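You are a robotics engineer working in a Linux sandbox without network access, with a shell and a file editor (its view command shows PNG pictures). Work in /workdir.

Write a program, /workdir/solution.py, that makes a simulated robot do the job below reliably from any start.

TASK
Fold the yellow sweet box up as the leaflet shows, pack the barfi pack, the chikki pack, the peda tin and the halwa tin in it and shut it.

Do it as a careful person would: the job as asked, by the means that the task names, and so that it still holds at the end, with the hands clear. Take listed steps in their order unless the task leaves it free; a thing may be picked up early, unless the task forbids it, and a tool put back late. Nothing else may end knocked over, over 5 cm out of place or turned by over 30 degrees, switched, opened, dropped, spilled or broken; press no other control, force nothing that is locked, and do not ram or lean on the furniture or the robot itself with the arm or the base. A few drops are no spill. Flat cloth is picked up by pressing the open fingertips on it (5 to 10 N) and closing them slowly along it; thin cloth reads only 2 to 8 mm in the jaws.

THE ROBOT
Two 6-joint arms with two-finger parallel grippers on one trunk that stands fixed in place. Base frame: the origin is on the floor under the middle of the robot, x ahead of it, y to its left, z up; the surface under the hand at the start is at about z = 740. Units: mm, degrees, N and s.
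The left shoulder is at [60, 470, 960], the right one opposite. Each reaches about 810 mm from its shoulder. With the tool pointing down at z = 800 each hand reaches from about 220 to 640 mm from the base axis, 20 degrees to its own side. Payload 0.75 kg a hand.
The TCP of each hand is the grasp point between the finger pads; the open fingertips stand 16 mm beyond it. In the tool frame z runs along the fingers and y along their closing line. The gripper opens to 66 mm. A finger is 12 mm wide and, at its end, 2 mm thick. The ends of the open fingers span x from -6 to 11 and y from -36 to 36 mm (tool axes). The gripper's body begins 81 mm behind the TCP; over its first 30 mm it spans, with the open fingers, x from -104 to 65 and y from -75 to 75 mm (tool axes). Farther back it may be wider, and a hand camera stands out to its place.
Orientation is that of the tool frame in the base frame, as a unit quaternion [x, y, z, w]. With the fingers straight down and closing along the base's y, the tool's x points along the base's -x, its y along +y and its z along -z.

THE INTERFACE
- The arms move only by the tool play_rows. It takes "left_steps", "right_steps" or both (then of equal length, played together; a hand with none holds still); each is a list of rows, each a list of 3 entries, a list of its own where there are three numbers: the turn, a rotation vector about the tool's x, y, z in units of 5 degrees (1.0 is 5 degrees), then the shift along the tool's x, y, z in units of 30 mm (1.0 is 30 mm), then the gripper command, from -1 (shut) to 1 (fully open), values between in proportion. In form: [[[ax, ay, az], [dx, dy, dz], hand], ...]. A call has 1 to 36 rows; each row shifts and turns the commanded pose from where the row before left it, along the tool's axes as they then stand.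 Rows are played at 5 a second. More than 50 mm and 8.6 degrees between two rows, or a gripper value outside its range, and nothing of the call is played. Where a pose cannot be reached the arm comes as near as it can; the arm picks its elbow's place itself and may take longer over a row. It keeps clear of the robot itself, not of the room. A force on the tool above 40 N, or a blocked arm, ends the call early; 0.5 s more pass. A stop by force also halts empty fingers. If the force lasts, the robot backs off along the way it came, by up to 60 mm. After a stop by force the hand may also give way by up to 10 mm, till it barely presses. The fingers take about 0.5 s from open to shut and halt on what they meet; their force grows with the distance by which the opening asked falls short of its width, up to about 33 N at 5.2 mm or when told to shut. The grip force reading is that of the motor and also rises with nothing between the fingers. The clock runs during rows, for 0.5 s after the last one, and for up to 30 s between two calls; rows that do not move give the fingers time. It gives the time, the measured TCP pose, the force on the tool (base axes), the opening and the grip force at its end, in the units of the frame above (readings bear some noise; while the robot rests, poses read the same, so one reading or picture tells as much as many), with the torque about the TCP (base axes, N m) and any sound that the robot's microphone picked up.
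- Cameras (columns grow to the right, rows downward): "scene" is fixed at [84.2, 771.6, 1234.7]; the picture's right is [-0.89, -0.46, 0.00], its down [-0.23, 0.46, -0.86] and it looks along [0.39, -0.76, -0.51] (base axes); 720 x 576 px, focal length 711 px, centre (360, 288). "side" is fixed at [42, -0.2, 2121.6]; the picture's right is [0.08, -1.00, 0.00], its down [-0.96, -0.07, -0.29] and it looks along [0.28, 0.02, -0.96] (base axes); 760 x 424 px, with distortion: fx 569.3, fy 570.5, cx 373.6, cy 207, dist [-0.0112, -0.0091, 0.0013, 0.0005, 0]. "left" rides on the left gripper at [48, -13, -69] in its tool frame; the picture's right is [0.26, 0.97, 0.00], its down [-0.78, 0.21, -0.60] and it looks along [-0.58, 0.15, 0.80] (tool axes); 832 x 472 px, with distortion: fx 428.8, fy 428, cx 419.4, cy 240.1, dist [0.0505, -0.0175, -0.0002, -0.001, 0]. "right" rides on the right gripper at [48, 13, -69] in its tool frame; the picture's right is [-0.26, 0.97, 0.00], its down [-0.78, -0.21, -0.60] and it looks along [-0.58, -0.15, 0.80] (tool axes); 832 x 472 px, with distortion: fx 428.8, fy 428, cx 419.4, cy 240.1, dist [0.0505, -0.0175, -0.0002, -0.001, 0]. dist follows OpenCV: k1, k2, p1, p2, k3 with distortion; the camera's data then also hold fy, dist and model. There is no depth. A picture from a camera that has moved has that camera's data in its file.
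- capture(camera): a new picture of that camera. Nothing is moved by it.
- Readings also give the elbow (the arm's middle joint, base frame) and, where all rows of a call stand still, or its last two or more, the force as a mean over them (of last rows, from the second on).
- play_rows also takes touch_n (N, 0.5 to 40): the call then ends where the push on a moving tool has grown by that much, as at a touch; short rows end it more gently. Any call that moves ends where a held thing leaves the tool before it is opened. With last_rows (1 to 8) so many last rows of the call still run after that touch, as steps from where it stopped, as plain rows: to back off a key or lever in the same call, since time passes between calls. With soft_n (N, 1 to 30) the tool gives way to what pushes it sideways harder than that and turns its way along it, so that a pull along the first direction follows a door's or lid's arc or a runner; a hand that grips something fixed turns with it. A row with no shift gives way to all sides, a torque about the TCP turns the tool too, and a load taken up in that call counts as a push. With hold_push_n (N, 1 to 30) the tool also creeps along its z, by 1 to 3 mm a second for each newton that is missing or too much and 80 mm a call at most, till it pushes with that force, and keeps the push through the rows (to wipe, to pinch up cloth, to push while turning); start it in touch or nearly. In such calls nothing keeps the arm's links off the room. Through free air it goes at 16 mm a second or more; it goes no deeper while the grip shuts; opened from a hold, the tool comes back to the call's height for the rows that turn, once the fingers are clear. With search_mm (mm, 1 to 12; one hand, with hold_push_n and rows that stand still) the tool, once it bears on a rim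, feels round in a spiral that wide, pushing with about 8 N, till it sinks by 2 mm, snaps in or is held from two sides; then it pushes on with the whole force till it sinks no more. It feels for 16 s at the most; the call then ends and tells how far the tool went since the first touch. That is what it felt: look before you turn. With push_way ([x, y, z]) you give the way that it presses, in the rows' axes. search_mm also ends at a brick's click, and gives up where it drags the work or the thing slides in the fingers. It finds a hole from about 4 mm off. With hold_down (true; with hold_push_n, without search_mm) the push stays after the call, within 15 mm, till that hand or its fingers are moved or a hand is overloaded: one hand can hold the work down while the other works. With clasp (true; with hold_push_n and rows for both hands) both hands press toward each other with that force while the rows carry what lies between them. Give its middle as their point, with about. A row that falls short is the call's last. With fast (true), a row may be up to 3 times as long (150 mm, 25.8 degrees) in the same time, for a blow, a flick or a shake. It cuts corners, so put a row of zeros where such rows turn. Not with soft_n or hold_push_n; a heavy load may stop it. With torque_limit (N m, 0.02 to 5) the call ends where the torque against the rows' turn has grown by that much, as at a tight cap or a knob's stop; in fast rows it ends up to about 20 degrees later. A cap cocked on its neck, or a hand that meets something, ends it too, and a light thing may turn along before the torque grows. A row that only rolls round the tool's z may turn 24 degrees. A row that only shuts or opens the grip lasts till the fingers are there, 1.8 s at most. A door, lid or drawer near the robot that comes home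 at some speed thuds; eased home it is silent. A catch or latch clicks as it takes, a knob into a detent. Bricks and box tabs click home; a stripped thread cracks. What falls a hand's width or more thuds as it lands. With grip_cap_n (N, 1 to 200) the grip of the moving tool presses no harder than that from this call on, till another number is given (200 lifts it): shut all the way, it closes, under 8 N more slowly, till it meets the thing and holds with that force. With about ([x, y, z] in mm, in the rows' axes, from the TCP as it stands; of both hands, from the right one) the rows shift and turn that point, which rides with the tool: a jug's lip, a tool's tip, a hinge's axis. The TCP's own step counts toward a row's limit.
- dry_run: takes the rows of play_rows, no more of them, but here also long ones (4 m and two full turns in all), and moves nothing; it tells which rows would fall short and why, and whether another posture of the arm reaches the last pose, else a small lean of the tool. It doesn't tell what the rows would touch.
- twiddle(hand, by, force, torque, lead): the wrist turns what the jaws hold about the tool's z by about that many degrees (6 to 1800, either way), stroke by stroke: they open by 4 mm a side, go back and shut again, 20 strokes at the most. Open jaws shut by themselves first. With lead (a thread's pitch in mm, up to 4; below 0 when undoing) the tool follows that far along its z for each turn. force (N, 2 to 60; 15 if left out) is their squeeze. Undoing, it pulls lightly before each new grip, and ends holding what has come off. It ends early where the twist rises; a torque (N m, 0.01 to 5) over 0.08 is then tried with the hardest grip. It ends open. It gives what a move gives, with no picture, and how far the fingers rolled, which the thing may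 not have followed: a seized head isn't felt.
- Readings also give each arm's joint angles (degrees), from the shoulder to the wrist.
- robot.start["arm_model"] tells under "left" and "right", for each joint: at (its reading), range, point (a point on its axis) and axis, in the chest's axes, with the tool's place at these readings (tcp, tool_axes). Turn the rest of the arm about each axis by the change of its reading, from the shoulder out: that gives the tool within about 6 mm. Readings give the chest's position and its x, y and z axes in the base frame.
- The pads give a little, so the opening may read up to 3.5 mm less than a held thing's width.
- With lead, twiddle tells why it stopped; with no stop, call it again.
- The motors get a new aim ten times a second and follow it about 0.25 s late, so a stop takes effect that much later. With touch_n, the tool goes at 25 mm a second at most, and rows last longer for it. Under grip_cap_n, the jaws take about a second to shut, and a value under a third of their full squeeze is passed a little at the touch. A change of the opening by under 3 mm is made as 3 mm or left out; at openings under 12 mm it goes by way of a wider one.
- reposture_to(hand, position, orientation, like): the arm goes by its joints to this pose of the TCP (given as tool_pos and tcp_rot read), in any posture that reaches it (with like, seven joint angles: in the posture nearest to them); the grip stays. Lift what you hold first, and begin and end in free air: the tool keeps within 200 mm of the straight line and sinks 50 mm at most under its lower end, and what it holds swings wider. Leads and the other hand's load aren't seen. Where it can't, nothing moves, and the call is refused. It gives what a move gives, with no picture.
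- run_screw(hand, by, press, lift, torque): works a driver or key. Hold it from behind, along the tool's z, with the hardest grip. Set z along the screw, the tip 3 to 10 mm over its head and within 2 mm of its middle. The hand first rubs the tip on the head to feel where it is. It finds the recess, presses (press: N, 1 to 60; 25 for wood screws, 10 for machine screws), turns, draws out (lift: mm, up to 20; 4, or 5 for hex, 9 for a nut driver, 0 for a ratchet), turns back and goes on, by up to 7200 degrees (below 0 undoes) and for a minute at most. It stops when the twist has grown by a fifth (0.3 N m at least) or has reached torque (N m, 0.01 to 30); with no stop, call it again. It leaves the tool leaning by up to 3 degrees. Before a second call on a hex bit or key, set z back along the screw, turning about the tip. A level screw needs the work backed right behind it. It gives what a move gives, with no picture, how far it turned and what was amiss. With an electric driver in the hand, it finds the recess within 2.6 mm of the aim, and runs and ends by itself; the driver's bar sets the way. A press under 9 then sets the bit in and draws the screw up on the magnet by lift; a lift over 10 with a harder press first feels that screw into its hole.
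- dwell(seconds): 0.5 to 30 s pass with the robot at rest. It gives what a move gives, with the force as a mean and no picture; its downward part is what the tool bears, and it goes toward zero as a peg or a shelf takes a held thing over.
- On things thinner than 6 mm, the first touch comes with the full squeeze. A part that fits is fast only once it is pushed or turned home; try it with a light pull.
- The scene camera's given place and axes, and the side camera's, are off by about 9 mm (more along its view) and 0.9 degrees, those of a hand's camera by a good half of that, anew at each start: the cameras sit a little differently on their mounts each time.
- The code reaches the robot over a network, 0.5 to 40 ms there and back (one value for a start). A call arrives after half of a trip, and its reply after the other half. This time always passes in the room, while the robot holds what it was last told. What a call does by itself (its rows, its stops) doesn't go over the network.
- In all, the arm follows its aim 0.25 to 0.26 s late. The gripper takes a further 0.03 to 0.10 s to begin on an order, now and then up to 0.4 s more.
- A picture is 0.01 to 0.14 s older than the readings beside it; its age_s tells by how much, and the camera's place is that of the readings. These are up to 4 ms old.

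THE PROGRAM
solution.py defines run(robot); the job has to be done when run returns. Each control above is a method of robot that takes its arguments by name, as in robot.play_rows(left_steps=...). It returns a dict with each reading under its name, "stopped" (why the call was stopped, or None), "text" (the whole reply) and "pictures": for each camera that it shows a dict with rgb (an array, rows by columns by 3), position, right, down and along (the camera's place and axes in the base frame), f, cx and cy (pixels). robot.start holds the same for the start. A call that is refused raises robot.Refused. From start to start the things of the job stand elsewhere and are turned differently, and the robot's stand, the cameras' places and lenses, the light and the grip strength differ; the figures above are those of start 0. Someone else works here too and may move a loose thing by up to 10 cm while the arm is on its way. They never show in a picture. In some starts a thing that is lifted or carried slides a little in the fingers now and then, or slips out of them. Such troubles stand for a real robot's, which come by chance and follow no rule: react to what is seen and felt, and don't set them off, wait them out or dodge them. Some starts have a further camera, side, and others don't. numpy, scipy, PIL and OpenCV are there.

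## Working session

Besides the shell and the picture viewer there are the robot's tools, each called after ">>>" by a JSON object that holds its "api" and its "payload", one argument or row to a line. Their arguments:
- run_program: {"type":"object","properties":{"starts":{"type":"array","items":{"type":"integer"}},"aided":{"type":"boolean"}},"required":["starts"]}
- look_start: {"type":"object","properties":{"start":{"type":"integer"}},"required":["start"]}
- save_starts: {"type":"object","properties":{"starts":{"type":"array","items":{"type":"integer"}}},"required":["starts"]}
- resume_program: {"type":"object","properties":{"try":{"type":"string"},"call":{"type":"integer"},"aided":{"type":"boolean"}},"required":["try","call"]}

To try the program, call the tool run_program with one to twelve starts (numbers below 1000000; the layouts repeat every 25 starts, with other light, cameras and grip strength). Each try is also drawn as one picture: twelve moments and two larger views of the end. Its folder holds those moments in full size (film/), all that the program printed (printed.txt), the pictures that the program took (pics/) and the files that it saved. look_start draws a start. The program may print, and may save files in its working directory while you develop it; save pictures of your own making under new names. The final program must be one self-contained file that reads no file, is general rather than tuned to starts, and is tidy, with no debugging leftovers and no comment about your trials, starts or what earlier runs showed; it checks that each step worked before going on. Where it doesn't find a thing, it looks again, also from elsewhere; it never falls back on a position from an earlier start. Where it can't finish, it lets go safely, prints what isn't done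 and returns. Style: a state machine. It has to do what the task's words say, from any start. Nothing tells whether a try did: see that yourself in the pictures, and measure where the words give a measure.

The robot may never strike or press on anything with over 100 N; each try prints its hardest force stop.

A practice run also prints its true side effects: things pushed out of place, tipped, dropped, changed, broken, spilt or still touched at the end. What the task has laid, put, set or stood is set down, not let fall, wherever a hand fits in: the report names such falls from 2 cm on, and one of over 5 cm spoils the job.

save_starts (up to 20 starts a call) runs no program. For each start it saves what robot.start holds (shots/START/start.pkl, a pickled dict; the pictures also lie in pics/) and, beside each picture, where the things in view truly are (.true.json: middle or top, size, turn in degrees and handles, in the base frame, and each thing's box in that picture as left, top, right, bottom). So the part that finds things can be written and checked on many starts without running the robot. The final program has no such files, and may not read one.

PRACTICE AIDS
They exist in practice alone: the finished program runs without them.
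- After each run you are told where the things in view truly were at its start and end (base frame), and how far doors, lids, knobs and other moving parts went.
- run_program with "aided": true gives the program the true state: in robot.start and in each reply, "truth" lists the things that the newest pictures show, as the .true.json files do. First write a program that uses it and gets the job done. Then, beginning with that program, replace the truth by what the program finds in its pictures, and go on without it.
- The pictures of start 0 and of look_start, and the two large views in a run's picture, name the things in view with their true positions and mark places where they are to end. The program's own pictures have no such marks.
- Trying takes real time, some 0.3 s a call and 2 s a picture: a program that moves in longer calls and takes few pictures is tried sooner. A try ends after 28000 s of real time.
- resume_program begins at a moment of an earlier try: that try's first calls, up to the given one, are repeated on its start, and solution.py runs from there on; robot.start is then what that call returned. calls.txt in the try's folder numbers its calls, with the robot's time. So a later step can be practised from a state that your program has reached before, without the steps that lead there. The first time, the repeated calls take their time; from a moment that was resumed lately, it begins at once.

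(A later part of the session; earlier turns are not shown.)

>>> {"api": "run_program", "payload": {
  "starts": [400,401,402,403,406,408,411,413,415,417,421,422]
}}

```text
start 400: the program ran to its end; ended at 1453 s after 570 calls; force stops 0; side effects: none; picture: runs/167_start400/film.png
truly, at the start (base frame, mm): yellow sweet box middle [383.0, 48.0, 741.0], turned 24.0 degrees; barfi pack middle [463.0, -405.0, 751.0], turned -125.0 degrees; yellow sweet box inside top [382.0, 50.0, 743.0], turned 24.0 degrees; chikki pack middle [467.0, -297.0, 750.0], turned -106.0 degrees; peda tin middle [728.0, 275.0, 751.0], turned 142.0 degrees; halwa tin middle [440.0, 388.0, 751.0], turned -7.0 degrees; yellow sweet box back wall middle [343.0, 137.0, 741.0], turned to -0.0 degrees (shut 90.0, open 0.0); yellow sweet box left back ear middle [246.0, 93.0, 741.0], turned to 0.0 degrees (shut 90.0, open 0.0); yellow sweet box left front ear middle [325.0, -85.0, 741.0], turned to -0.0 degrees (shut 90.0, open 0.0); yellow sweet box lid middle [306.0, 221.0, 741.0], turned to -0.0 degrees (shut 90.0, open 0.0); yellow sweet box left side middle [285.0, 4.0, 741.0], turned to -0.0 degrees (shut 90.0, open 0.0); yellow sweet box left lid wing middle [217.0, 184.0, 741.0], turned to 0.0 degrees (shut 90.0, open 0.0); yellow sweet box right back ear middle [441.0, 180.0, 741.0], turned to 0.0 degrees (shut 90.0, open 0.0); yellow sweet box wall top middle [435.0, -67.0, 741.0], turned to -0.0 degrees (shut 90.0, open 0.0); yellow sweet box inner wall middle [446.0, -93.0, 741.0], turned to -0.0 degrees (shut 90.0, open 0.0); yellow sweet box front wall middle [423.0, -41.0, 741.0], turned to -0.0 degrees (shut 90.0, open 0.0)
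truly, at the end (base frame, mm): yellow sweet box middle [372.0, 9.0, 741.0], turned 1.0 degrees; barfi pack middle [408.0, -6.0, 754.0], turned 180.0 degrees; yellow sweet box inside top [372.0, 11.0, 743.0], turned 1.0 degrees; chikki pack middle [334.0, -9.0, 753.0], turned -180.0 degrees; peda tin middle [402.0, 51.0, 754.0], turned 143.0 degrees; halwa tin middle [340.0, 45.0, 754.0], turned -7.0 degrees; yellow sweet box wall top middle [373.0, -59.0, 793.0], turned to 89.9 degrees (shut 90.0, open 0.0); yellow sweet box back wall middle [371.0, 82.0, 767.0], turned to 87.7 degrees (shut 90.0, open 0.0); yellow sweet box right back ear middle [424.0, 78.0, 767.0], turned to 89.5 degrees (shut 90.0, open 0.0); yellow sweet box left back ear middle [318.0, 77.0, 767.0], turned to 89.6 degrees (shut 90.0, open 0.0); yellow sweet box front wall middle [373.0, -62.0, 767.0], turned to 89.5 degrees (shut 90.0, open 0.0); yellow sweet box inner wall middle [372.0, -56.0, 767.0], turned to 90.5 degrees (shut 90.0, open 0.0); yellow sweet box right front ear middle [425.0, -58.0, 767.0], turned to 89.6 degrees (shut 90.0, open 0.0); yellow sweet box left front ear middle [320.0, -60.0, 767.0], turned to 89.6 degrees (shut 90.0, open 0.0); yellow sweet box lid flap middle [372.0, -51.0, 767.0], turned to 84.0 degrees (shut 90.0, open 0.0); yellow sweet box lid middle [372.0, 16.0, 790.0], turned to 94.3 degrees (shut 90.0, open 0.0)
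truly, parts that move: yellow sweet box back wall turns from 90 (shut) to 0 (open) degrees: -0 at the start, -1 to 90.5 on the way, 87.7 at the end; yellow sweet box left back ear turns from 90 (shut) to 0 (open) degrees: 0 at the start, -70.6 to 172 on the way, 89.6 at the end; yellow sweet box left front ear turns from 90 (shut) to 0 (open) degrees: -0 at the start, -70.7 to 172 on the way, 89.6 at the end; yellow sweet box lid turns from 90 (shut) to 0 (open) degrees: -0 at the start, -1.2 to 94.8 on the way, 94.3 at the end; yellow sweet box left side turns from 90 (shut) to 0 (open) degrees: -0 at the start, -0 to 158.5 on the way, 89.5 at the end; yellow sweet box left lid wing turns from 90 (shut) to 0 (open) degrees: 0 at the start, 0 to 160.9 on the way, 93.4 at the end; yellow sweet box right back ear turns from 90 (shut) to 0 (open) degrees: 0 at the start, -29.9 to 171 on the way, 89.5 at the end; yellow sweet box wall top turns from 90 (shut) to 0 (open) degrees: -0 at the start, -0 to 94.1 on the way, 89.9 at the end
The box is folded, packed and shut.

start 401: the program ran to its end; ended at 1440 s after 582 calls; force stops 0; side effects: none; picture: runs/167_start401/film.png
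truly, at the start (base frame, mm): yellow sweet box middle [462.0, -43.0, 741.0], turned -178.0 degrees; barfi pack middle [406.0, -399.0, 751.0], turned 127.0 degrees; yellow sweet box inside top [462.0, -45.0, 743.0], turned -178.0 degrees; chikki pack middle [589.0, -343.0, 750.0], turned -156.0 degrees; peda tin middle [383.0, 247.0, 751.0], turned 31.0 degrees; halwa tin middle [471.0, 318.0, 751.0], turned -122.0 degrees; yellow sweet box right front ear middle [352.0, 51.0, 741.0], turned to -0.0 degrees (shut 90.0, open 0.0); yellow sweet box inner wall middle [458.0, 111.0, 741.0], turned to -0.0 degrees (shut 90.0, open 0.0); yellow sweet box wall top middle [458.0, 83.0, 741.0], turned to -0.0 degrees (shut 90.0, open 0.0); yellow sweet box front wall middle [459.0, 54.0, 741.0], turned to -0.0 degrees (shut 90.0, open 0.0); yellow sweet box right lid wing middle [371.0, -238.0, 741.0], turned to 0.0 degrees (shut 90.0, open 0.0); yellow sweet box lid middle [467.0, -233.0, 741.0], turned to 0.0 degrees (shut 90.0, open 0.0); yellow sweet box lid flap middle [469.0, -320.0, 741.0], turned to 0.0 degrees (shut 90.0, open 0.0); yellow sweet box right side middle [355.0, -46.0, 741.0], turned to -0.0 degrees (shut 90.0, open 0.0); yellow sweet box back wall middle [464.0, -141.0, 741.0], turned to -0.0 degrees (shut 90.0, open 0.0); yellow sweet box right back ear middle [357.0, -143.0, 741.0], turned to 0.0 degrees (shut 90.0, open 0.0)
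truly, at the end (base frame, mm): yellow sweet box middle [375.0, -6.0, 741.0], turned 179.0 degrees; barfi pack middle [407.0, 11.0, 754.0], turned 179.0 degrees; chikki pack middle [335.0, 12.0, 753.0], turned 179.0 degrees; peda tin middle [406.0, -45.0, 754.0], turned 31.0 degrees; halwa tin middle [344.0, -41.0, 754.0], turned -123.0 degrees; yellow sweet box wall top middle [376.0, 63.0, 793.0], turned to 88.4 degrees (shut 90.0, open 0.0); yellow sweet box back wall middle [374.0, -78.0, 767.0], turned to 87.7 degrees (shut 90.0, open 0.0); yellow sweet box front wall middle [376.0, 66.0, 767.0], turned to 89.5 degrees (shut 90.0, open 0.0); yellow sweet box left back ear middle [427.0, -75.0, 767.0], turned to 89.8 degrees (shut 90.0, open 0.0); yellow sweet box right back ear middle [321.0, -73.0, 767.0], turned to 89.5 degrees (shut 90.0, open 0.0); yellow sweet box inner wall middle [376.0, 60.0, 768.0], turned to 92.1 degrees (shut 90.0, open 0.0); yellow sweet box right front ear middle [323.0, 63.0, 767.0], turned to 89.6 degrees (shut 90.0, open 0.0); yellow sweet box left front ear middle [428.0, 62.0, 767.0], turned to 89.6 degrees (shut 90.0, open 0.0); yellow sweet box lid flap middle [376.0, 55.0, 766.0], turned to 83.5 degrees (shut 90.0, open 0.0); yellow sweet box lid middle [375.0, -13.0, 790.0], turned to 94.7 degrees (shut 90.0, open 0.0); yellow sweet box left lid wing middle [451.0, -12.0, 770.0], turned to 91.0 degrees (shut 90.0, open 0.0)
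truly, parts that move: yellow sweet box right front ear turns from 90 (shut) to 0 (open) degrees: -0 at the start, -68 to 171 on the way, 89.6 at the end; yellow sweet box inner wall turns from 90 (shut) to 0 (open) degrees: -0 at the start, -0 to 133.1 on the way, 92.1 at the end; yellow sweet box wall top turns from 90 (shut) to 0 (open) degrees: -0 at the start, -0 to 92.8 on the way, 88.4 at the end; yellow sweet box front wall turns from 90 (shut) to 0 (open) degrees: -0 at the start, -0.2 to 90.6 on the way, 89.5 at the end; yellow sweet box right lid wing turns from 90 (shut) to 0 (open) degrees: 0 at the start, 0 to 163.1 on the way, 95.8 at the end; yellow sweet box lid turns from 90 (shut) to 0 (open) degrees: 0 at the start, -0.8 to 94.8 on the way, 94.7 at the end; yellow sweet box lid flap turns from 90 (shut) to 0 (open) degrees: 0 at the start, 0 to 113.3 on the way, 83.5 at the end; yellow sweet box right side turns from 90 (shut) to 0 (open) degrees: -0 at the start, -0 to 157.7 on the way, 89.5 at the end
The box is folded, packed and shut.

start 402: the program ran to its end; ended at 1436 s after 562 calls; force stops 0; side effects: none; picture: runs/167_start402/film.png
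truly, at the start (base frame, mm): yellow sweet box middle [481.0, -45.0, 741.0], turned -2.0 degrees; barfi pack middle [458.0, -296.0, 751.0], turned -58.0 degrees; yellow sweet box inside top [481.0, -43.0, 743.0], turned -2.0 degrees; chikki pack middle [691.0, -195.0, 750.0], turned -165.0 degrees; peda tin middle [585.0, 444.0, 751.0], turned 37.0 degrees; halwa tin middle [490.0, 383.0, 751.0], turned 15.0 degrees; yellow sweet box left front ear middle [371.0, -139.0, 741.0], turned to -0.0 degrees (shut 90.0, open 0.0); yellow sweet box left side middle [374.0, -41.0, 741.0], turned to -0.0 degrees (shut 90.0, open 0.0); yellow sweet box front wall middle [478.0, -142.0, 741.0], turned to -0.0 degrees (shut 90.0, open 0.0); yellow sweet box wall top middle [477.0, -171.0, 741.0], turned to -0.0 degrees (shut 90.0, open 0.0); yellow sweet box left lid wing middle [391.0, 151.0, 741.0], turned to 0.0 degrees (shut 90.0, open 0.0); yellow sweet box left back ear middle [377.0, 55.0, 741.0], turned to 0.0 degrees (shut 90.0, open 0.0); yellow sweet box inner wall middle [476.0, -199.0, 741.0], turned to -0.0 degrees (shut 90.0, open 0.0); yellow sweet box back wall middle [484.0, 52.0, 741.0], turned to -0.0 degrees (shut 90.0, open 0.0); yellow sweet box lid middle [487.0, 144.0, 741.0], turned to -0.0 degrees (shut 90.0, open 0.0); yellow sweet box lid flap middle [490.0, 232.0, 741.0], turned to 0.0 degrees (shut 90.0, open 0.0)
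truly, at the end (base frame, mm): yellow sweet box middle [375.0, 13.0, 741.0], turned 0.0 degrees; barfi pack middle [409.0, -3.0, 754.0], turned 0.0 degrees; yellow sweet box inside top [375.0, 15.0, 743.0], turned 0.0 degrees; chikki pack middle [340.0, -4.0, 753.0], turned 180.0 degrees; peda tin middle [413.0, 48.0, 754.0], turned 36.0 degrees; halwa tin middle [347.0, 52.0, 754.0], turned 15.0 degrees; yellow sweet box back wall middle [375.0, 86.0, 767.0], turned to 87.7 degrees (shut 90.0, open 0.0); yellow sweet box right back ear middle [428.0, 82.0, 767.0], turned to 89.5 degrees (shut 90.0, open 0.0); yellow sweet box left back ear middle [322.0, 82.0, 767.0], turned to 89.5 degrees (shut 90.0, open 0.0); yellow sweet box wall top middle [375.0, -55.0, 793.0], turned to 88.0 degrees (shut 90.0, open 0.0); yellow sweet box front wall middle [375.0, -58.0, 767.0], turned to 89.5 degrees (shut 90.0, open 0.0); yellow sweet box inner wall middle [375.0, -51.0, 768.0], turned to 91.4 degrees (shut 90.0, open 0.0); yellow sweet box right front ear middle [427.0, -55.0, 767.0], turned to 89.6 degrees (shut 90.0, open 0.0); yellow sweet box left front ear middle [323.0, -55.0, 767.0], turned to 89.6 degrees (shut 90.0, open 0.0); yellow sweet box lid flap middle [375.0, -47.0, 765.0], turned to 84.4 degrees (shut 90.0, open 0.0); yellow sweet box lid middle [375.0, 21.0, 789.0], turned to 95.1 degrees (shut 90.0, open 0.0)
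truly, parts that move: yellow sweet box left front ear turns from 90 (shut) to 0 (open) degrees: -0 at the start, -63.4 to 171.1 on the way, 89.6 at the end; yellow sweet box left side turns from 90 (shut) to 0 (open) degrees: -0 at the start, -0 to 156.2 on the way, 89.6 at the end; yellow sweet box front wall turns from 90 (shut) to 0 (open) degrees: -0 at the start, -0.2 to 90.6 on the way, 89.5 at the end; yellow sweet box wall top turns from 90 (shut) to 0 (open) degrees: -0 at the start, -0 to 93.9 on the way, 88 at the end; yellow sweet box left lid wing turns from 90 (shut) to 0 (open) degrees: 0 at the start, 0 to 162.1 on the way, 93.4 at the end; yellow sweet box left back ear turns from 90 (shut) to 0 (open) degrees: 0 at the start, -63.3 to 169.5 on the way, 89.5 at the end; yellow sweet box inner wall turns from 90 (shut) to 0 (open) degrees: -0 at the start, -0 to 135.9 on the way, 91.4 at the end; yellow sweet box back wall turns from 90 (shut) to 0 (open) degrees: -0 at the start, -0.9 to 90.6 on the way, 87.7 at the end
The box is folded, packed and shut.

start 403: the program ran to its end; ended at 1464 s after 581 calls; force stops 0; side effects: none; picture: runs/167_start403/film.png
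truly, at the start (base frame, mm): yellow sweet box middle [423.0, 17.0, 741.0], turned 31.0 degrees; barfi pack middle [414.0, -290.0, 751.0], turned -146.0 degrees; yellow sweet box inside top [422.0, 18.0, 743.0], turned 31.0 degrees; chikki pack middle [588.0, -298.0, 750.0], turned -83.0 degrees; peda tin middle [430.0, 362.0, 751.0], turned -12.0 degrees; halwa tin middle [621.0, 384.0, 751.0], turned 40.0 degrees; yellow sweet box lid middle [326.0, 180.0, 741.0], turned to -0.0 degrees (shut 90.0, open 0.0); yellow sweet box right lid wing middle [407.0, 232.0, 741.0], turned to 0.0 degrees (shut 90.0, open 0.0); yellow sweet box left front ear middle [381.0, -122.0, 741.0], turned to -0.0 degrees (shut 90.0, open 0.0); yellow sweet box back wall middle [373.0, 101.0, 741.0], turned to -0.0 degrees (shut 90.0, open 0.0); yellow sweet box lid flap middle [281.0, 255.0, 741.0], turned to 0.0 degrees (shut 90.0, open 0.0); yellow sweet box right back ear middle [465.0, 155.0, 741.0], turned to 0.0 degrees (shut 90.0, open 0.0); yellow sweet box left side middle [331.0, -38.0, 741.0], turned to -0.0 degrees (shut 90.0, open 0.0); yellow sweet box left lid wing middle [242.0, 133.0, 741.0], turned to 0.0 degrees (shut 90.0, open 0.0); yellow sweet box front wall middle [473.0, -67.0, 741.0], turned to -0.0 degrees (shut 90.0, open 0.0); yellow sweet box wall top middle [487.0, -91.0, 741.0], turned to -0.0 degrees (shut 90.0, open 0.0)
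truly, at the end (base frame, mm): yellow sweet box middle [370.0, 5.0, 741.0], turned 1.0 degrees; barfi pack middle [406.0, -10.0, 754.0], turned -180.0 degrees; yellow sweet box inside top [370.0, 7.0, 743.0], turned 1.0 degrees; chikki pack middle [332.0, -13.0, 753.0], turned 2.0 degrees; peda tin middle [408.0, 39.0, 754.0], turned -10.0 degrees; halwa tin middle [340.0, 40.0, 754.0], turned 40.0 degrees; yellow sweet box back wall middle [369.0, 78.0, 767.0], turned to 87.7 degrees (shut 90.0, open 0.0); yellow sweet box wall top middle [371.0, -63.0, 793.0], turned to 89.0 degrees (shut 90.0, open 0.0); yellow sweet box right back ear middle [422.0, 74.0, 767.0], turned to 89.5 degrees (shut 90.0, open 0.0); yellow sweet box left back ear middle [316.0, 73.0, 767.0], turned to 89.5 degrees (shut 90.0, open 0.0); yellow sweet box front wall middle [371.0, -67.0, 767.0], turned to 89.5 degrees (shut 90.0, open 0.0); yellow sweet box inner wall middle [371.0, -60.0, 767.0], turned to 91.4 degrees (shut 90.0, open 0.0); yellow sweet box right front ear middle [424.0, -62.0, 767.0], turned to 89.6 degrees (shut 90.0, open 0.0); yellow sweet box left front ear middle [319.0, -64.0, 767.0], turned to 89.6 degrees (shut 90.0, open 0.0); yellow sweet box lid flap middle [371.0, -55.0, 767.0], turned to 84.0 degrees (shut 90.0, open 0.0); yellow sweet box lid middle [370.0, 12.0, 790.0], turned to 94.4 degrees (shut 90.0, open 0.0)
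truly, parts that move: yellow sweet box lid turns from 90 (shut) to 0 (open) degrees: -0 at the start, -0.9 to 94.7 on the way, 94.4 at the end; yellow sweet box right lid wing turns from 90 (shut) to 0 (open) degrees: 0 at the start, 0 to 172 on the way, 94.7 at the end; yellow sweet box left front ear turns from 90 (shut) to 0 (open) degrees: -0 at the start, -69.8 to 165.8 on the way, 89.6 at the end; yellow sweet box back wall turns from 90 (shut) to 0 (open) degrees: -0 at the start, -1.2 to 90.6 on the way, 87.7 at the end; yellow sweet box lid flap turns from 90 (shut) to 0 (open) degrees: 0 at the start, -0.1 to 115.7 on the way, 84 at the end; yellow sweet box right back ear turns from 90 (shut) to 0 (open) degrees: 0 at the start, -30.9 to 170.3 on the way, 89.5 at the end; yellow sweet box left side turns from 90 (shut) to 0 (open) degrees: -0 at the start, -0 to 158.2 on the way, 89.1 at the end; yellow sweet box left lid wing turns from 90 (shut) to 0 (open) degrees: 0 at the start, 0 to 162.3 on the way, 95.1 at the end
The box is folded, packed and shut.

start 406: the program ran to its end; ended at 1478 s after 598 calls; force stops 0; side effects: none; picture: runs/167_start406/film.png
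truly, at the start (base frame, mm): yellow sweet box middle [452.0, -90.0, 741.0], turned 28.0 degrees; barfi pack middle [431.0, -435.0, 751.0], turned -175.0 degrees; yellow sweet box inside top [451.0, -89.0, 743.0], turned 28.0 degrees; chikki pack middle [326.0, -334.0, 750.0], turned 68.0 degrees; peda tin middle [360.0, 347.0, 751.0], turned -160.0 degrees; halwa tin middle [334.0, 253.0, 751.0], turned 147.0 degrees; yellow sweet box lid middle [363.0, 76.0, 741.0], turned to 0.0 degrees (shut 90.0, open 0.0); yellow sweet box left lid wing middle [276.0, 33.0, 741.0], turned to 0.0 degrees (shut 90.0, open 0.0); yellow sweet box lid flap middle [321.0, 153.0, 741.0], turned to 0.0 degrees (shut 90.0, open 0.0); yellow sweet box back wall middle [406.0, -5.0, 741.0], turned to -0.0 degrees (shut 90.0, open 0.0); yellow sweet box left side middle [358.0, -141.0, 741.0], turned to -0.0 degrees (shut 90.0, open 0.0); yellow sweet box right lid wing middle [446.0, 125.0, 741.0], turned to 0.0 degrees (shut 90.0, open 0.0); yellow sweet box left back ear middle [312.0, -56.0, 741.0], turned to 0.0 degrees (shut 90.0, open 0.0); yellow sweet box left front ear middle [404.0, -227.0, 741.0], turned to -0.0 degrees (shut 90.0, open 0.0); yellow sweet box right back ear middle [501.0, 45.0, 741.0], turned to 0.0 degrees (shut 90.0, open 0.0); yellow sweet box front wall middle [498.0, -176.0, 741.0], turned to -0.0 degrees (shut 90.0, open 0.0)
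truly, at the end (base frame, mm): yellow sweet box middle [372.0, 11.0, 741.0], turned 0.0 degrees; barfi pack middle [406.0, -5.0, 754.0], turned 180.0 degrees; yellow sweet box inside top [372.0, 13.0, 743.0], turned 0.0 degrees; chikki pack middle [337.0, -4.0, 753.0], turned 0.0 degrees; peda tin middle [404.0, 46.0, 754.0], turned -160.0 degrees; halwa tin middle [340.0, 50.0, 754.0], turned 146.0 degrees; yellow sweet box back wall middle [372.0, 84.0, 767.0], turned to 87.6 degrees (shut 90.0, open 0.0); yellow sweet box wall top middle [372.0, -58.0, 793.0], turned to 89.6 degrees (shut 90.0, open 0.0); yellow sweet box right back ear middle [425.0, 79.0, 767.0], turned to 89.8 degrees (shut 90.0, open 0.0); yellow sweet box left back ear middle [318.0, 79.0, 767.0], turned to 89.8 degrees (shut 90.0, open 0.0); yellow sweet box front wall middle [372.0, -61.0, 767.0], turned to 89.5 degrees (shut 90.0, open 0.0); yellow sweet box inner wall middle [372.0, -54.0, 767.0], turned to 90.7 degrees (shut 90.0, open 0.0); yellow sweet box right front ear middle [425.0, -57.0, 767.0], turned to 89.6 degrees (shut 90.0, open 0.0); yellow sweet box lid flap middle [372.0, -50.0, 771.0], turned to 86.0 degrees (shut 90.0, open 0.0); yellow sweet box left front ear middle [320.0, -58.0, 767.0], turned to 89.6 degrees (shut 90.0, open 0.0); yellow sweet box lid middle [372.0, 18.0, 792.0], turned to 92.6 degrees (shut 90.0, open 0.0)
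truly, parts that move: yellow sweet box lid turns from 90 (shut) to 0 (open) degrees: 0 at the start, -1 to 92.6 on the way, 92.6 at the end; yellow sweet box left lid wing turns from 90 (shut) to 0 (open) degrees: 0 at the start, 0 to 162.7 on the way, 96.7 at the end; yellow sweet box lid flap turns from 90 (shut) to 0 (open) degrees: 0 at the start, 0 to 112.2 on the way, 86 at the end; yellow sweet box back wall turns from 90 (shut) to 0 (open) degrees: -0 at the start, -1 to 90.6 on the way, 87.6 at the end; yellow sweet box left side turns from 90 (shut) to 0 (open) degrees: -0 at the start, -0 to 155.7 on the way, 89.2 at the end; yellow sweet box right lid wing turns from 90 (shut) to 0 (open) degrees: 0 at the start, 0 to 172 on the way, 95 at the end; yellow sweet box left back ear turns from 90 (shut) to 0 (open) degrees: 0 at the start, -61.4 to 172 on the way, 89.8 at the end; yellow sweet box left front ear turns from 90 (shut) to 0 (open) degrees: -0 at the start, -61.5 to 172 on the way, 89.6 at the end
Starting the step 'fold sides' over: a pose was out of reach
The box is folded, packed and shut.

start 408: the program ran to its end; ended at 1440 s after 566 calls; force stops 1, the hardest at 40 N; side effects: none; picture: runs/167_start408/film.png
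truly, at the start (base frame, mm): yellow sweet box middle [423.0, -68.0, 741.0], turned 0.0 degrees; barfi pack middle [489.0, -401.0, 751.0], turned -99.0 degrees; yellow sweet box inside top [423.0, -66.0, 743.0], turned 0.0 degrees; chikki pack middle [600.0, -330.0, 750.0], turned 40.0 degrees; peda tin middle [649.0, 301.0, 751.0], turned 93.0 degrees; halwa tin middle [472.0, 346.0, 751.0], turned -29.0 degrees; yellow sweet box lid flap middle [422.0, 209.0, 741.0], turned to 0.0 degrees (shut 90.0, open 0.0); yellow sweet box lid middle [422.0, 121.0, 741.0], turned to 0.0 degrees (shut 90.0, open 0.0); yellow sweet box left lid wing middle [326.0, 124.0, 741.0], turned to 0.0 degrees (shut 90.0, open 0.0); yellow sweet box right lid wing middle [519.0, 125.0, 741.0], turned to 0.0 degrees (shut 90.0, open 0.0); yellow sweet box back wall middle [423.0, 29.0, 741.0], turned to -0.0 degrees (shut 90.0, open 0.0); yellow sweet box left back ear middle [316.0, 28.0, 741.0], turned to 0.0 degrees (shut 90.0, open 0.0); yellow sweet box right back ear middle [530.0, 29.0, 741.0], turned to 0.0 degrees (shut 90.0, open 0.0); yellow sweet box left front ear middle [316.0, -166.0, 741.0], turned to -0.0 degrees (shut 90.0, open 0.0); yellow sweet box inner wall middle [423.0, -223.0, 741.0], turned to -0.0 degrees (shut 90.0, open 0.0); yellow sweet box wall top middle [423.0, -194.0, 741.0], turned to -0.0 degrees (shut 90.0, open 0.0)
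truly, at the end (base frame, mm): yellow sweet box middle [382.0, 8.0, 741.0], turned 0.0 degrees; yellow sweet box inside top [382.0, 10.0, 743.0], turned 0.0 degrees; chikki pack middle [343.0, -9.0, 753.0], turned 0.0 degrees; peda tin middle [417.0, 50.0, 754.0], turned 152.0 degrees; halwa tin middle [353.0, 48.0, 754.0], turned -29.0 degrees; yellow sweet box back wall middle [382.0, 81.0, 767.0], turned to 87.6 degrees (shut 90.0, open 0.0); yellow sweet box right back ear middle [436.0, 76.0, 767.0], turned to 89.5 degrees (shut 90.0, open 0.0); yellow sweet box left back ear middle [329.0, 76.0, 767.0], turned to 89.4 degrees (shut 90.0, open 0.0); yellow sweet box wall top middle [382.0, -61.0, 793.0], turned to 87.9 degrees (shut 90.0, open 0.0); yellow sweet box front wall middle [382.0, -64.0, 767.0], turned to 89.4 degrees (shut 90.0, open 0.0); yellow sweet box inner wall middle [382.0, -57.0, 768.0], turned to 91.3 degrees (shut 90.0, open 0.0); yellow sweet box right front ear middle [435.0, -61.0, 767.0], turned to 89.6 degrees (shut 90.0, open 0.0); yellow sweet box left front ear middle [330.0, -60.0, 767.0], turned to 89.6 degrees (shut 90.0, open 0.0); yellow sweet box lid flap middle [382.0, -52.0, 770.0], turned to 86.7 degrees (shut 90.0, open 0.0); yellow sweet box lid middle [382.0, 15.0, 792.0], turned to 93.0 degrees (shut 90.0, open 0.0); yellow sweet box right lid wing middle [459.0, 12.0, 773.0], turned to 91.0 degrees (shut 90.0, open 0.0)
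truly, parts that move: yellow sweet box lid flap turns from 90 (shut) to 0 (open) degrees: 0 at the start, 0 to 110 on the way, 86.7 at the end; yellow sweet box lid turns from 90 (shut) to 0 (open) degrees: 0 at the start, -0.8 to 93 on the way, 93 at the end; yellow sweet box left lid wing turns from 90 (shut) to 0 (open) degrees: 0 at the start, 0 to 162.2 on the way, 93.1 at the end; yellow sweet box right lid wing turns from 90 (shut) to 0 (open) degrees: 0 at the start, 0 to 168.1 on the way, 91 at the end; yellow sweet box back wall turns from 90 (shut) to 0 (open) degrees: -0 at the start, -0.5 to 90.5 on the way, 87.6 at the end; yellow sweet box left back ear turns from 90 (shut) to 0 (open) degrees: 0 at the start, -63.8 to 166.3 on the way, 89.4 at the end; yellow sweet box right back ear turns from 90 (shut) to 0 (open) degrees: 0 at the start, -26.8 to 172 on the way, 89.5 at the end; yellow sweet box left front ear turns from 90 (shut) to 0 (open) degrees: -0 at the start, -63.9 to 172 on the way, 89.6 at the end
Starting the step 'fold sides' over: stopped in row 9 (left hand): the force on the tool passed its limit at 40 N (the readings are from after the stop); the commanded pose is now the measured one
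The box is folded, packed and shut.

start 411: the program ran to its end; ended at 1507 s after 608 calls; force stops 0; side effects: none; picture: runs/167_start411/film.png
truly, at the start (base frame, mm): yellow sweet box middle [477.0, -67.0, 741.0], turned 22.0 degrees; barfi pack middle [383.0, -371.0, 751.0], turned 85.0 degrees; yellow sweet box inside top [476.0, -66.0, 743.0], turned 22.0 degrees; chikki pack middle [622.0, -398.0, 750.0], turned -154.0 degrees; peda tin middle [543.0, 289.0, 751.0], turned 105.0 degrees; halwa tin middle [658.0, 149.0, 751.0], turned 12.0 degrees; yellow sweet box left front ear middle [413.0, -198.0, 741.0], turned to -0.0 degrees (shut 90.0, open 0.0); yellow sweet box left side middle [377.0, -107.0, 741.0], turned to -0.0 degrees (shut 90.0, open 0.0); yellow sweet box left lid wing middle [316.0, 76.0, 741.0], turned to 0.0 degrees (shut 90.0, open 0.0); yellow sweet box front wall middle [513.0, -158.0, 741.0], turned to -0.0 degrees (shut 90.0, open 0.0); yellow sweet box left back ear middle [342.0, -17.0, 741.0], turned to 0.0 degrees (shut 90.0, open 0.0); yellow sweet box wall top middle [523.0, -185.0, 741.0], turned to -0.0 degrees (shut 90.0, open 0.0); yellow sweet box inner wall middle [534.0, -211.0, 741.0], turned to -0.0 degrees (shut 90.0, open 0.0); yellow sweet box lid middle [407.0, 109.0, 741.0], turned to 0.0 degrees (shut 90.0, open 0.0); yellow sweet box lid flap middle [375.0, 190.0, 741.0], turned to 0.0 degrees (shut 90.0, open 0.0); yellow sweet box back wall middle [441.0, 23.0, 741.0], turned to -0.0 degrees (shut 90.0, open 0.0)
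truly, at the end (base frame, mm): yellow sweet box middle [380.0, 7.0, 741.0], turned 1.0 degrees; barfi pack middle [412.0, -7.0, 754.0], turned 1.0 degrees; yellow sweet box inside top [380.0, 9.0, 743.0], turned 1.0 degrees; chikki pack middle [341.0, -10.0, 753.0], turned -179.0 degrees; peda tin middle [412.0, 46.0, 754.0], turned 105.0 degrees; halwa tin middle [354.0, 43.0, 754.0], turned 134.0 degrees; yellow sweet box wall top middle [381.0, -61.0, 792.0], turned to 93.7 degrees (shut 90.0, open 0.0); yellow sweet box back wall middle [379.0, 80.0, 767.0], turned to 87.7 degrees (shut 90.0, open 0.0); yellow sweet box right back ear middle [432.0, 77.0, 767.0], turned to 89.5 degrees (shut 90.0, open 0.0); yellow sweet box left back ear middle [326.0, 75.0, 767.0], turned to 89.6 degrees (shut 90.0, open 0.0); yellow sweet box front wall middle [381.0, -64.0, 767.0], turned to 89.5 degrees (shut 90.0, open 0.0); yellow sweet box inner wall middle [381.0, -58.0, 767.0], turned to 86.7 degrees (shut 90.0, open 0.0); yellow sweet box right front ear middle [434.0, -60.0, 767.0], turned to 89.6 degrees (shut 90.0, open 0.0); yellow sweet box left front ear middle [329.0, -62.0, 767.0], turned to 89.6 degrees (shut 90.0, open 0.0); yellow sweet box lid flap middle [381.0, -53.0, 766.0], turned to 83.9 degrees (shut 90.0, open 0.0); yellow sweet box lid middle [380.0, 14.0, 790.0], turned to 94.6 degrees (shut 90.0, open 0.0)
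truly, parts that move: yellow sweet box left front ear turns from 90 (shut) to 0 (open) degrees: -0 at the start, -70.5 to 172 on the way, 89.6 at the end; yellow sweet box left side turns from 90 (shut) to 0 (open) degrees: -0 at the start, -0 to 158.4 on the way, 89.2 at the end; yellow sweet box left lid wing turns from 90 (shut) to 0 (open) degrees: 0 at the start, 0 to 163.2 on the way, 91.6 at the end; yellow sweet box front wall turns from 90 (shut) to 0 (open) degrees: -0 at the start, -0.3 to 90.6 on the way, 89.5 at the end; yellow sweet box left back ear turns from 90 (shut) to 0 (open) degrees: 0 at the start, -70.4 to 170.6 on the way, 89.6 at the end; yellow sweet box wall top turns from 90 (shut) to 0 (open) degrees: -0 at the start, -0 to 93.8 on the way, 93.7 at the end; yellow sweet box inner wall turns from 90 (shut) to 0 (open) degrees: -0 at the start, -0 to 126.6 on the way, 86.7 at the end; yellow sweet box lid turns from 90 (shut) to 0 (open) degrees: 0 at the start, -1 to 94.8 on the way, 94.6 at the end
Starting the step 'fold sides' over: a pose was out of reach
The box is folded, packed and shut.

start 413: the program ran to its end; ended at 1534 s after 611 calls; force stops 0; side effects: none; picture: runs/167_start413/film.png
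truly, at the start (base frame, mm): yellow sweet box middle [408.0, 91.0, 741.0], turned -165.0 degrees; barfi pack middle [348.0, -486.0, 751.0], turned 25.0 degrees; yellow sweet box inside top [408.0, 90.0, 743.0], turned -165.0 degrees; chikki pack middle [358.0, -345.0, 750.0], turned 7.0 degrees; peda tin middle [390.0, 305.0, 751.0], turned -169.0 degrees; halwa tin middle [698.0, 348.0, 751.0], turned 164.0 degrees; yellow sweet box wall top middle [375.0, 213.0, 741.0], turned to -0.0 degrees (shut 90.0, open 0.0); yellow sweet box front wall middle [382.0, 185.0, 741.0], turned to -0.0 degrees (shut 90.0, open 0.0); yellow sweet box inner wall middle [368.0, 241.0, 741.0], turned to -0.0 degrees (shut 90.0, open 0.0); yellow sweet box right lid wing middle [364.0, -119.0, 741.0], turned to 0.0 degrees (shut 90.0, open 0.0); yellow sweet box right front ear middle [279.0, 158.0, 741.0], turned to -0.0 degrees (shut 90.0, open 0.0); yellow sweet box right back ear middle [329.0, -30.0, 741.0], turned to 0.0 degrees (shut 90.0, open 0.0); yellow sweet box left front ear middle [486.0, 213.0, 741.0], turned to -0.0 degrees (shut 90.0, open 0.0); yellow sweet box lid middle [456.0, -91.0, 741.0], turned to 0.0 degrees (shut 90.0, open 0.0); yellow sweet box right side middle [304.0, 64.0, 741.0], turned to -0.0 degrees (shut 90.0, open 0.0); yellow sweet box left side middle [511.0, 119.0, 741.0], turned to -0.0 degrees (shut 90.0, open 0.0)
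truly, at the end (base frame, mm): yellow sweet box middle [382.0, -8.0, 741.0], turned 179.0 degrees; barfi pack middle [414.0, 7.0, 754.0], turned -1.0 degrees; chikki pack middle [347.0, 9.0, 753.0], turned -1.0 degrees; peda tin middle [413.0, -49.0, 754.0], turned -177.0 degrees; halwa tin middle [352.0, -46.0, 754.0], turned 103.0 degrees; yellow sweet box wall top middle [383.0, 60.0, 793.0], turned to 89.5 degrees (shut 90.0, open 0.0); yellow sweet box back wall middle [382.0, -81.0, 767.0], turned to 87.6 degrees (shut 90.0, open 0.0); yellow sweet box left back ear middle [435.0, -77.0, 767.0], turned to 89.5 degrees (shut 90.0, open 0.0); yellow sweet box right back ear middle [328.0, -76.0, 767.0], turned to 89.5 degrees (shut 90.0, open 0.0); yellow sweet box front wall middle [383.0, 64.0, 767.0], turned to 89.5 degrees (shut 90.0, open 0.0); yellow sweet box inner wall middle [383.0, 57.0, 767.0], turned to 90.8 degrees (shut 90.0, open 0.0); yellow sweet box right front ear middle [331.0, 61.0, 767.0], turned to 89.6 degrees (shut 90.0, open 0.0); yellow sweet box left front ear middle [436.0, 60.0, 767.0], turned to 89.6 degrees (shut 90.0, open 0.0); yellow sweet box lid flap middle [383.0, 52.0, 768.0], turned to 84.6 degrees (shut 90.0, open 0.0); yellow sweet box lid middle [382.0, -15.0, 791.0], turned to 93.9 degrees (shut 90.0, open 0.0); yellow sweet box left lid wing middle [459.0, -14.0, 771.0], turned to 91.9 degrees (shut 90.0, open 0.0)
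truly, parts that move: yellow sweet box wall top turns from 90 (shut) to 0 (open) degrees: -0 at the start, -0 to 94 on the way, 89.5 at the end; yellow sweet box front wall turns from 90 (shut) to 0 (open) degrees: -0 at the start, -0.2 to 90.6 on the way, 89.5 at the end; yellow sweet box inner wall turns from 90 (shut) to 0 (open) degrees: -0 at the start, -0 to 132.4 on the way, 90.8 at the end; yellow sweet box right lid wing turns from 90 (shut) to 0 (open) degrees: 0 at the start, 0 to 164.9 on the way, 94.7 at the end; yellow sweet box right front ear turns from 90 (shut) to 0 (open) degrees: -0 at the start, -73.4 to 170.2 on the way, 89.6 at the end; yellow sweet box right back ear turns from 90 (shut) to 0 (open) degrees: 0 at the start, -73.4 to 172 on the way, 89.5 at the end; yellow sweet box left front ear turns from 90 (shut) to 0 (open) degrees: -0 at the start, -75.7 to 172 on the way, 89.6 at the end; yellow sweet box lid turns from 90 (shut) to 0 (open) degrees: 0 at the start, -1.4 to 94 on the way, 93.9 at the end
Starting the step 'fold sides' over: stopped in row 4 (right hand): the held thing left the tool; the commanded pose is now the measured one
Starting the step 'pack' over: the peda tin is no longer where it was seen
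The box is folded, packed and shut.

start 415: the program ran to its end; ended at 1582 s after 641 calls; force stops 1, the hardest at 45 N; side effects: none; picture: runs/167_start415/film.png
truly, at the start (base frame, mm): yellow sweet box middle [411.0, -100.0, 741.0], turned 25.0 degrees; barfi pack middle [260.0, -327.0, 751.0], turned -118.0 degrees; yellow sweet box inside top [410.0, -99.0, 743.0], turned 25.0 degrees; chikki pack middle [499.0, -320.0, 750.0], turned -57.0 degrees; peda tin middle [269.0, 257.0, 751.0], turned 82.0 degrees; halwa tin middle [280.0, 412.0, 751.0], turned -146.0 degrees; yellow sweet box left front ear middle [355.0, -234.0, 741.0], turned to -0.0 degrees (shut 90.0, open 0.0); yellow sweet box left side middle [314.0, -145.0, 741.0], turned to -0.0 degrees (shut 90.0, open 0.0); yellow sweet box front wall middle [452.0, -189.0, 741.0], turned to -0.0 degrees (shut 90.0, open 0.0); yellow sweet box lid middle [332.0, 72.0, 741.0], turned to -0.0 degrees (shut 90.0, open 0.0); yellow sweet box wall top middle [464.0, -215.0, 741.0], turned to -0.0 degrees (shut 90.0, open 0.0); yellow sweet box lid flap middle [295.0, 151.0, 741.0], turned to 0.0 degrees (shut 90.0, open 0.0); yellow sweet box inner wall middle [476.0, -241.0, 741.0], turned to -0.0 degrees (shut 90.0, open 0.0); yellow sweet box right lid wing middle [418.0, 115.0, 741.0], turned to 0.0 degrees (shut 90.0, open 0.0); yellow sweet box left lid wing middle [243.0, 34.0, 741.0], turned to 0.0 degrees (shut 90.0, open 0.0); yellow sweet box back wall middle [370.0, -12.0, 741.0], turned to -0.0 degrees (shut 90.0, open 0.0)
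truly, at the end (base frame, mm): yellow sweet box middle [369.0, 13.0, 741.0], turned -1.0 degrees; barfi pack middle [403.0, -3.0, 754.0], turned 179.0 degrees; yellow sweet box inside top [369.0, 14.0, 743.0], turned -1.0 degrees; chikki pack middle [330.0, -4.0, 753.0], turned 0.0 degrees; peda tin middle [405.0, 51.0, 754.0], turned 80.0 degrees; halwa tin middle [341.0, 55.0, 754.0], turned -147.0 degrees; yellow sweet box back wall middle [369.0, 85.0, 767.0], turned to 87.5 degrees (shut 90.0, open 0.0); yellow sweet box left back ear middle [317.0, 82.0, 766.0], turned to 89.5 degrees (shut 90.0, open 0.0); yellow sweet box wall top middle [368.0, -56.0, 793.0], turned to 88.7 degrees (shut 90.0, open 0.0); yellow sweet box front wall middle [368.0, -59.0, 767.0], turned to 89.5 degrees (shut 90.0, open 0.0); yellow sweet box right front ear middle [420.0, -56.0, 767.0], turned to 89.6 degrees (shut 90.0, open 0.0); yellow sweet box inner wall middle [368.0, -53.0, 767.0], turned to 91.6 degrees (shut 90.0, open 0.0); yellow sweet box lid flap middle [368.0, -48.0, 773.0], turned to 86.6 degrees (shut 90.0, open 0.0); yellow sweet box left front ear middle [316.0, -55.0, 766.0], turned to 89.6 degrees (shut 90.0, open 0.0); yellow sweet box lid middle [369.0, 20.0, 793.0], turned to 92.0 degrees (shut 90.0, open 0.0); yellow sweet box right lid wing middle [445.0, 16.0, 774.0], turned to 90.5 degrees (shut 90.0, open 0.0)
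truly, parts that move: yellow sweet box left front ear turns from 90 (shut) to 0 (open) degrees: -0 at the start, -72.5 to 172 on the way, 89.6 at the end; yellow sweet box left side turns from 90 (shut) to 0 (open) degrees: -0 at the start, -0 to 159 on the way, 91.4 at the end; yellow sweet box front wall turns from 90 (shut) to 0 (open) degrees: -0 at the start, -0.4 to 90.6 on the way, 89.5 at the end; yellow sweet box lid turns from 90 (shut) to 0 (open) degrees: -0 at the start, -0.9 to 92.1 on the way, 92 at the end; yellow sweet box wall top turns from 90 (shut) to 0 (open) degrees: -0 at the start, -0 to 93.9 on the way, 88.7 at the end; yellow sweet box lid flap turns from 90 (shut) to 0 (open) degrees: 0 at the start, 0 to 112.5 on the way, 86.6 at the end; yellow sweet box inner wall turns from 90 (shut) to 0 (open) degrees: -0 at the start, -0 to 139.2 on the way, 91.6 at the end; yellow sweet box right lid wing turns from 90 (shut) to 0 (open) degrees: 0 at the start, 0 to 168.8 on the way, 90.5 at the end
Starting the step 'roll front' over: stopped in row 1 (right hand): the force on the tool passed its limit at 45 N (the readings are from after the stop); the commanded pose is now the measured one
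The box is folded, packed and shut.

start 417: the program ran to its end; ended at 1582 s after 633 calls; force stops 0; side effects: none; picture: runs/167_start417/film.png
truly, at the start (base frame, mm): yellow sweet box middle [434.0, 8.0, 741.0], turned -151.0 degrees; barfi pack middle [412.0, -322.0, 751.0], turned -109.0 degrees; yellow sweet box inside top [435.0, 7.0, 743.0], turned -151.0 degrees; chikki pack middle [653.0, -400.0, 750.0], turned -80.0 degrees; peda tin middle [543.0, 407.0, 751.0], turned -70.0 degrees; halwa tin middle [585.0, 283.0, 751.0], turned -109.0 degrees; yellow sweet box inner wall middle [358.0, 143.0, 741.0], turned to 0.0 degrees (shut 90.0, open 0.0); yellow sweet box wall top middle [372.0, 118.0, 741.0], turned to -0.0 degrees (shut 90.0, open 0.0); yellow sweet box front wall middle [386.0, 93.0, 741.0], turned to -0.0 degrees (shut 90.0, open 0.0); yellow sweet box right front ear middle [293.0, 41.0, 741.0], turned to -0.0 degrees (shut 90.0, open 0.0); yellow sweet box right back ear middle [388.0, -129.0, 741.0], turned to 0.0 degrees (shut 90.0, open 0.0); yellow sweet box left front ear middle [480.0, 146.0, 741.0], turned to -0.0 degrees (shut 90.0, open 0.0); yellow sweet box right side middle [340.0, -44.0, 741.0], turned to -0.0 degrees (shut 90.0, open 0.0); yellow sweet box right lid wing middle [444.0, -207.0, 741.0], turned to 0.0 degrees (shut 90.0, open 0.0); yellow sweet box left side middle [527.0, 61.0, 741.0], turned to -0.0 degrees (shut 90.0, open 0.0); yellow sweet box back wall middle [481.0, -77.0, 741.0], turned to -0.0 degrees (shut 90.0, open 0.0)
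truly, at the end (base frame, mm): yellow sweet box middle [378.0, -3.0, 741.0], turned 179.0 degrees; barfi pack middle [410.0, 11.0, 754.0], turned 179.0 degrees; yellow sweet box inside top [378.0, -5.0, 743.0], turned 179.0 degrees; chikki pack middle [338.0, 13.0, 753.0], turned -1.0 degrees; peda tin middle [414.0, -41.0, 754.0], turned -71.0 degrees; halwa tin middle [348.0, -39.0, 754.0], turned -110.0 degrees; yellow sweet box wall top middle [379.0, 65.0, 793.0], turned to 89.5 degrees (shut 90.0, open 0.0); yellow sweet box back wall middle [377.0, -76.0, 767.0], turned to 87.6 degrees (shut 90.0, open 0.0); yellow sweet box left back ear middle [430.0, -72.0, 767.0], turned to 90.3 degrees (shut 90.0, open 0.0); yellow sweet box right back ear middle [324.0, -70.0, 767.0], turned to 90.5 degrees (shut 90.0, open 0.0); yellow sweet box front wall middle [379.0, 68.0, 767.0], turned to 89.5 degrees (shut 90.0, open 0.0); yellow sweet box inner wall middle [379.0, 62.0, 767.0], turned to 90.8 degrees (shut 90.0, open 0.0); yellow sweet box right front ear middle [326.0, 66.0, 767.0], turned to 89.6 degrees (shut 90.0, open 0.0); yellow sweet box lid flap middle [379.0, 57.0, 773.0], turned to 86.6 degrees (shut 90.0, open 0.0); yellow sweet box left front ear middle [431.0, 64.0, 767.0], turned to 89.6 degrees (shut 90.0, open 0.0); yellow sweet box lid middle [378.0, -10.0, 793.0], turned to 92.0 degrees (shut 90.0, open 0.0)
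truly, parts that move: yellow sweet box inner wall turns from 90 (shut) to 0 (open) degrees: 0 at the start, -0.2 to 126.4 on the way, 90.8 at the end; yellow sweet box wall top turns from 90 (shut) to 0 (open) degrees: -0 at the start, -0 to 91.8 on the way, 89.5 at the end; yellow sweet box front wall turns from 90 (shut) to 0 (open) degrees: -0 at the start, -0.2 to 90.6 on the way, 89.5 at the end; yellow sweet box right front ear turns from 90 (shut) to 0 (open) degrees: -0 at the start, -68.6 to 172 on the way, 89.6 at the end; yellow sweet box right back ear turns from 90 (shut) to 0 (open) degrees: 0 at the start, -68.5 to 171.8 on the way, 90.5 at the end; yellow sweet box left front ear turns from 90 (shut) to 0 (open) degrees: -0 at the start, -27.9 to 172 on the way, 89.6 at the end; yellow sweet box right side turns from 90 (shut) to 0 (open) degrees: -0 at the start, -0 to 157.8 on the way, 89.4 at the end; yellow sweet box right lid wing turns from 90 (shut) to 0 (open) degrees: 0 at the start, 0 to 159.6 on the way, 93.1 at the end
The box is folded, packed and shut.

start 421: the program ran to its end; ended at 1401 s after 562 calls; force stops 0; side effects: none; picture: runs/167_start421/film.png
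truly, at the start (base frame, mm): yellow sweet box middle [370.0, -76.0, 741.0], turned 7.0 degrees; barfi pack middle [404.0, -307.0, 751.0], turned 23.0 degrees; yellow sweet box inside top [369.0, -75.0, 743.0], turned 7.0 degrees; chikki pack middle [509.0, -327.0, 750.0], turned 89.0 degrees; peda tin middle [335.0, 309.0, 751.0], turned 85.0 degrees; halwa tin middle [435.0, 345.0, 751.0], turned 28.0 degrees; yellow sweet box wall top middle [385.0, -202.0, 741.0], turned to -0.0 degrees (shut 90.0, open 0.0); yellow sweet box inner wall middle [389.0, -230.0, 741.0], turned to -0.0 degrees (shut 90.0, open 0.0); yellow sweet box front wall middle [382.0, -173.0, 741.0], turned to -0.0 degrees (shut 90.0, open 0.0); yellow sweet box left front ear middle [275.0, -186.0, 741.0], turned to -0.0 degrees (shut 90.0, open 0.0); yellow sweet box right front ear middle [488.0, -160.0, 741.0], turned to -0.0 degrees (shut 90.0, open 0.0); yellow sweet box left side middle [263.0, -90.0, 741.0], turned to -0.0 degrees (shut 90.0, open 0.0); yellow sweet box right side middle [476.0, -63.0, 741.0], turned to -0.0 degrees (shut 90.0, open 0.0); yellow sweet box back wall middle [358.0, 20.0, 741.0], turned to -0.0 degrees (shut 90.0, open 0.0); yellow sweet box left lid wing middle [251.0, 103.0, 741.0], turned to 0.0 degrees (shut 90.0, open 0.0); yellow sweet box left back ear middle [252.0, 6.0, 741.0], turned to 0.0 degrees (shut 90.0, open 0.0)
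truly, at the end (base frame, mm): yellow sweet box middle [370.0, 7.0, 741.0], turned -1.0 degrees; barfi pack middle [406.0, -11.0, 754.0], turned -1.0 degrees; yellow sweet box inside top [370.0, 9.0, 743.0], turned -1.0 degrees; chikki pack middle [331.0, -10.0, 753.0], turned -1.0 degrees; peda tin middle [406.0, 41.0, 754.0], turned 85.0 degrees; halwa tin middle [339.0, 46.0, 754.0], turned 29.0 degrees; yellow sweet box back wall middle [371.0, 80.0, 767.0], turned to 87.6 degrees (shut 90.0, open 0.0); yellow sweet box right back ear middle [424.0, 75.0, 767.0], turned to 89.4 degrees (shut 90.0, open 0.0); yellow sweet box wall top middle [370.0, -62.0, 793.0], turned to 87.9 degrees (shut 90.0, open 0.0); yellow sweet box left back ear middle [318.0, 76.0, 767.0], turned to 89.7 degrees (shut 90.0, open 0.0); yellow sweet box front wall middle [370.0, -65.0, 767.0], turned to 89.4 degrees (shut 90.0, open 0.0); yellow sweet box inner wall middle [370.0, -58.0, 768.0], turned to 91.4 degrees (shut 90.0, open 0.0); yellow sweet box right front ear middle [422.0, -62.0, 767.0], turned to 89.6 degrees (shut 90.0, open 0.0); yellow sweet box left front ear middle [317.0, -61.0, 767.0], turned to 89.6 degrees (shut 90.0, open 0.0); yellow sweet box lid flap middle [370.0, -53.0, 771.0], turned to 86.8 degrees (shut 90.0, open 0.0); yellow sweet box lid middle [371.0, 14.0, 792.0], turned to 92.8 degrees (shut 90.0, open 0.0)
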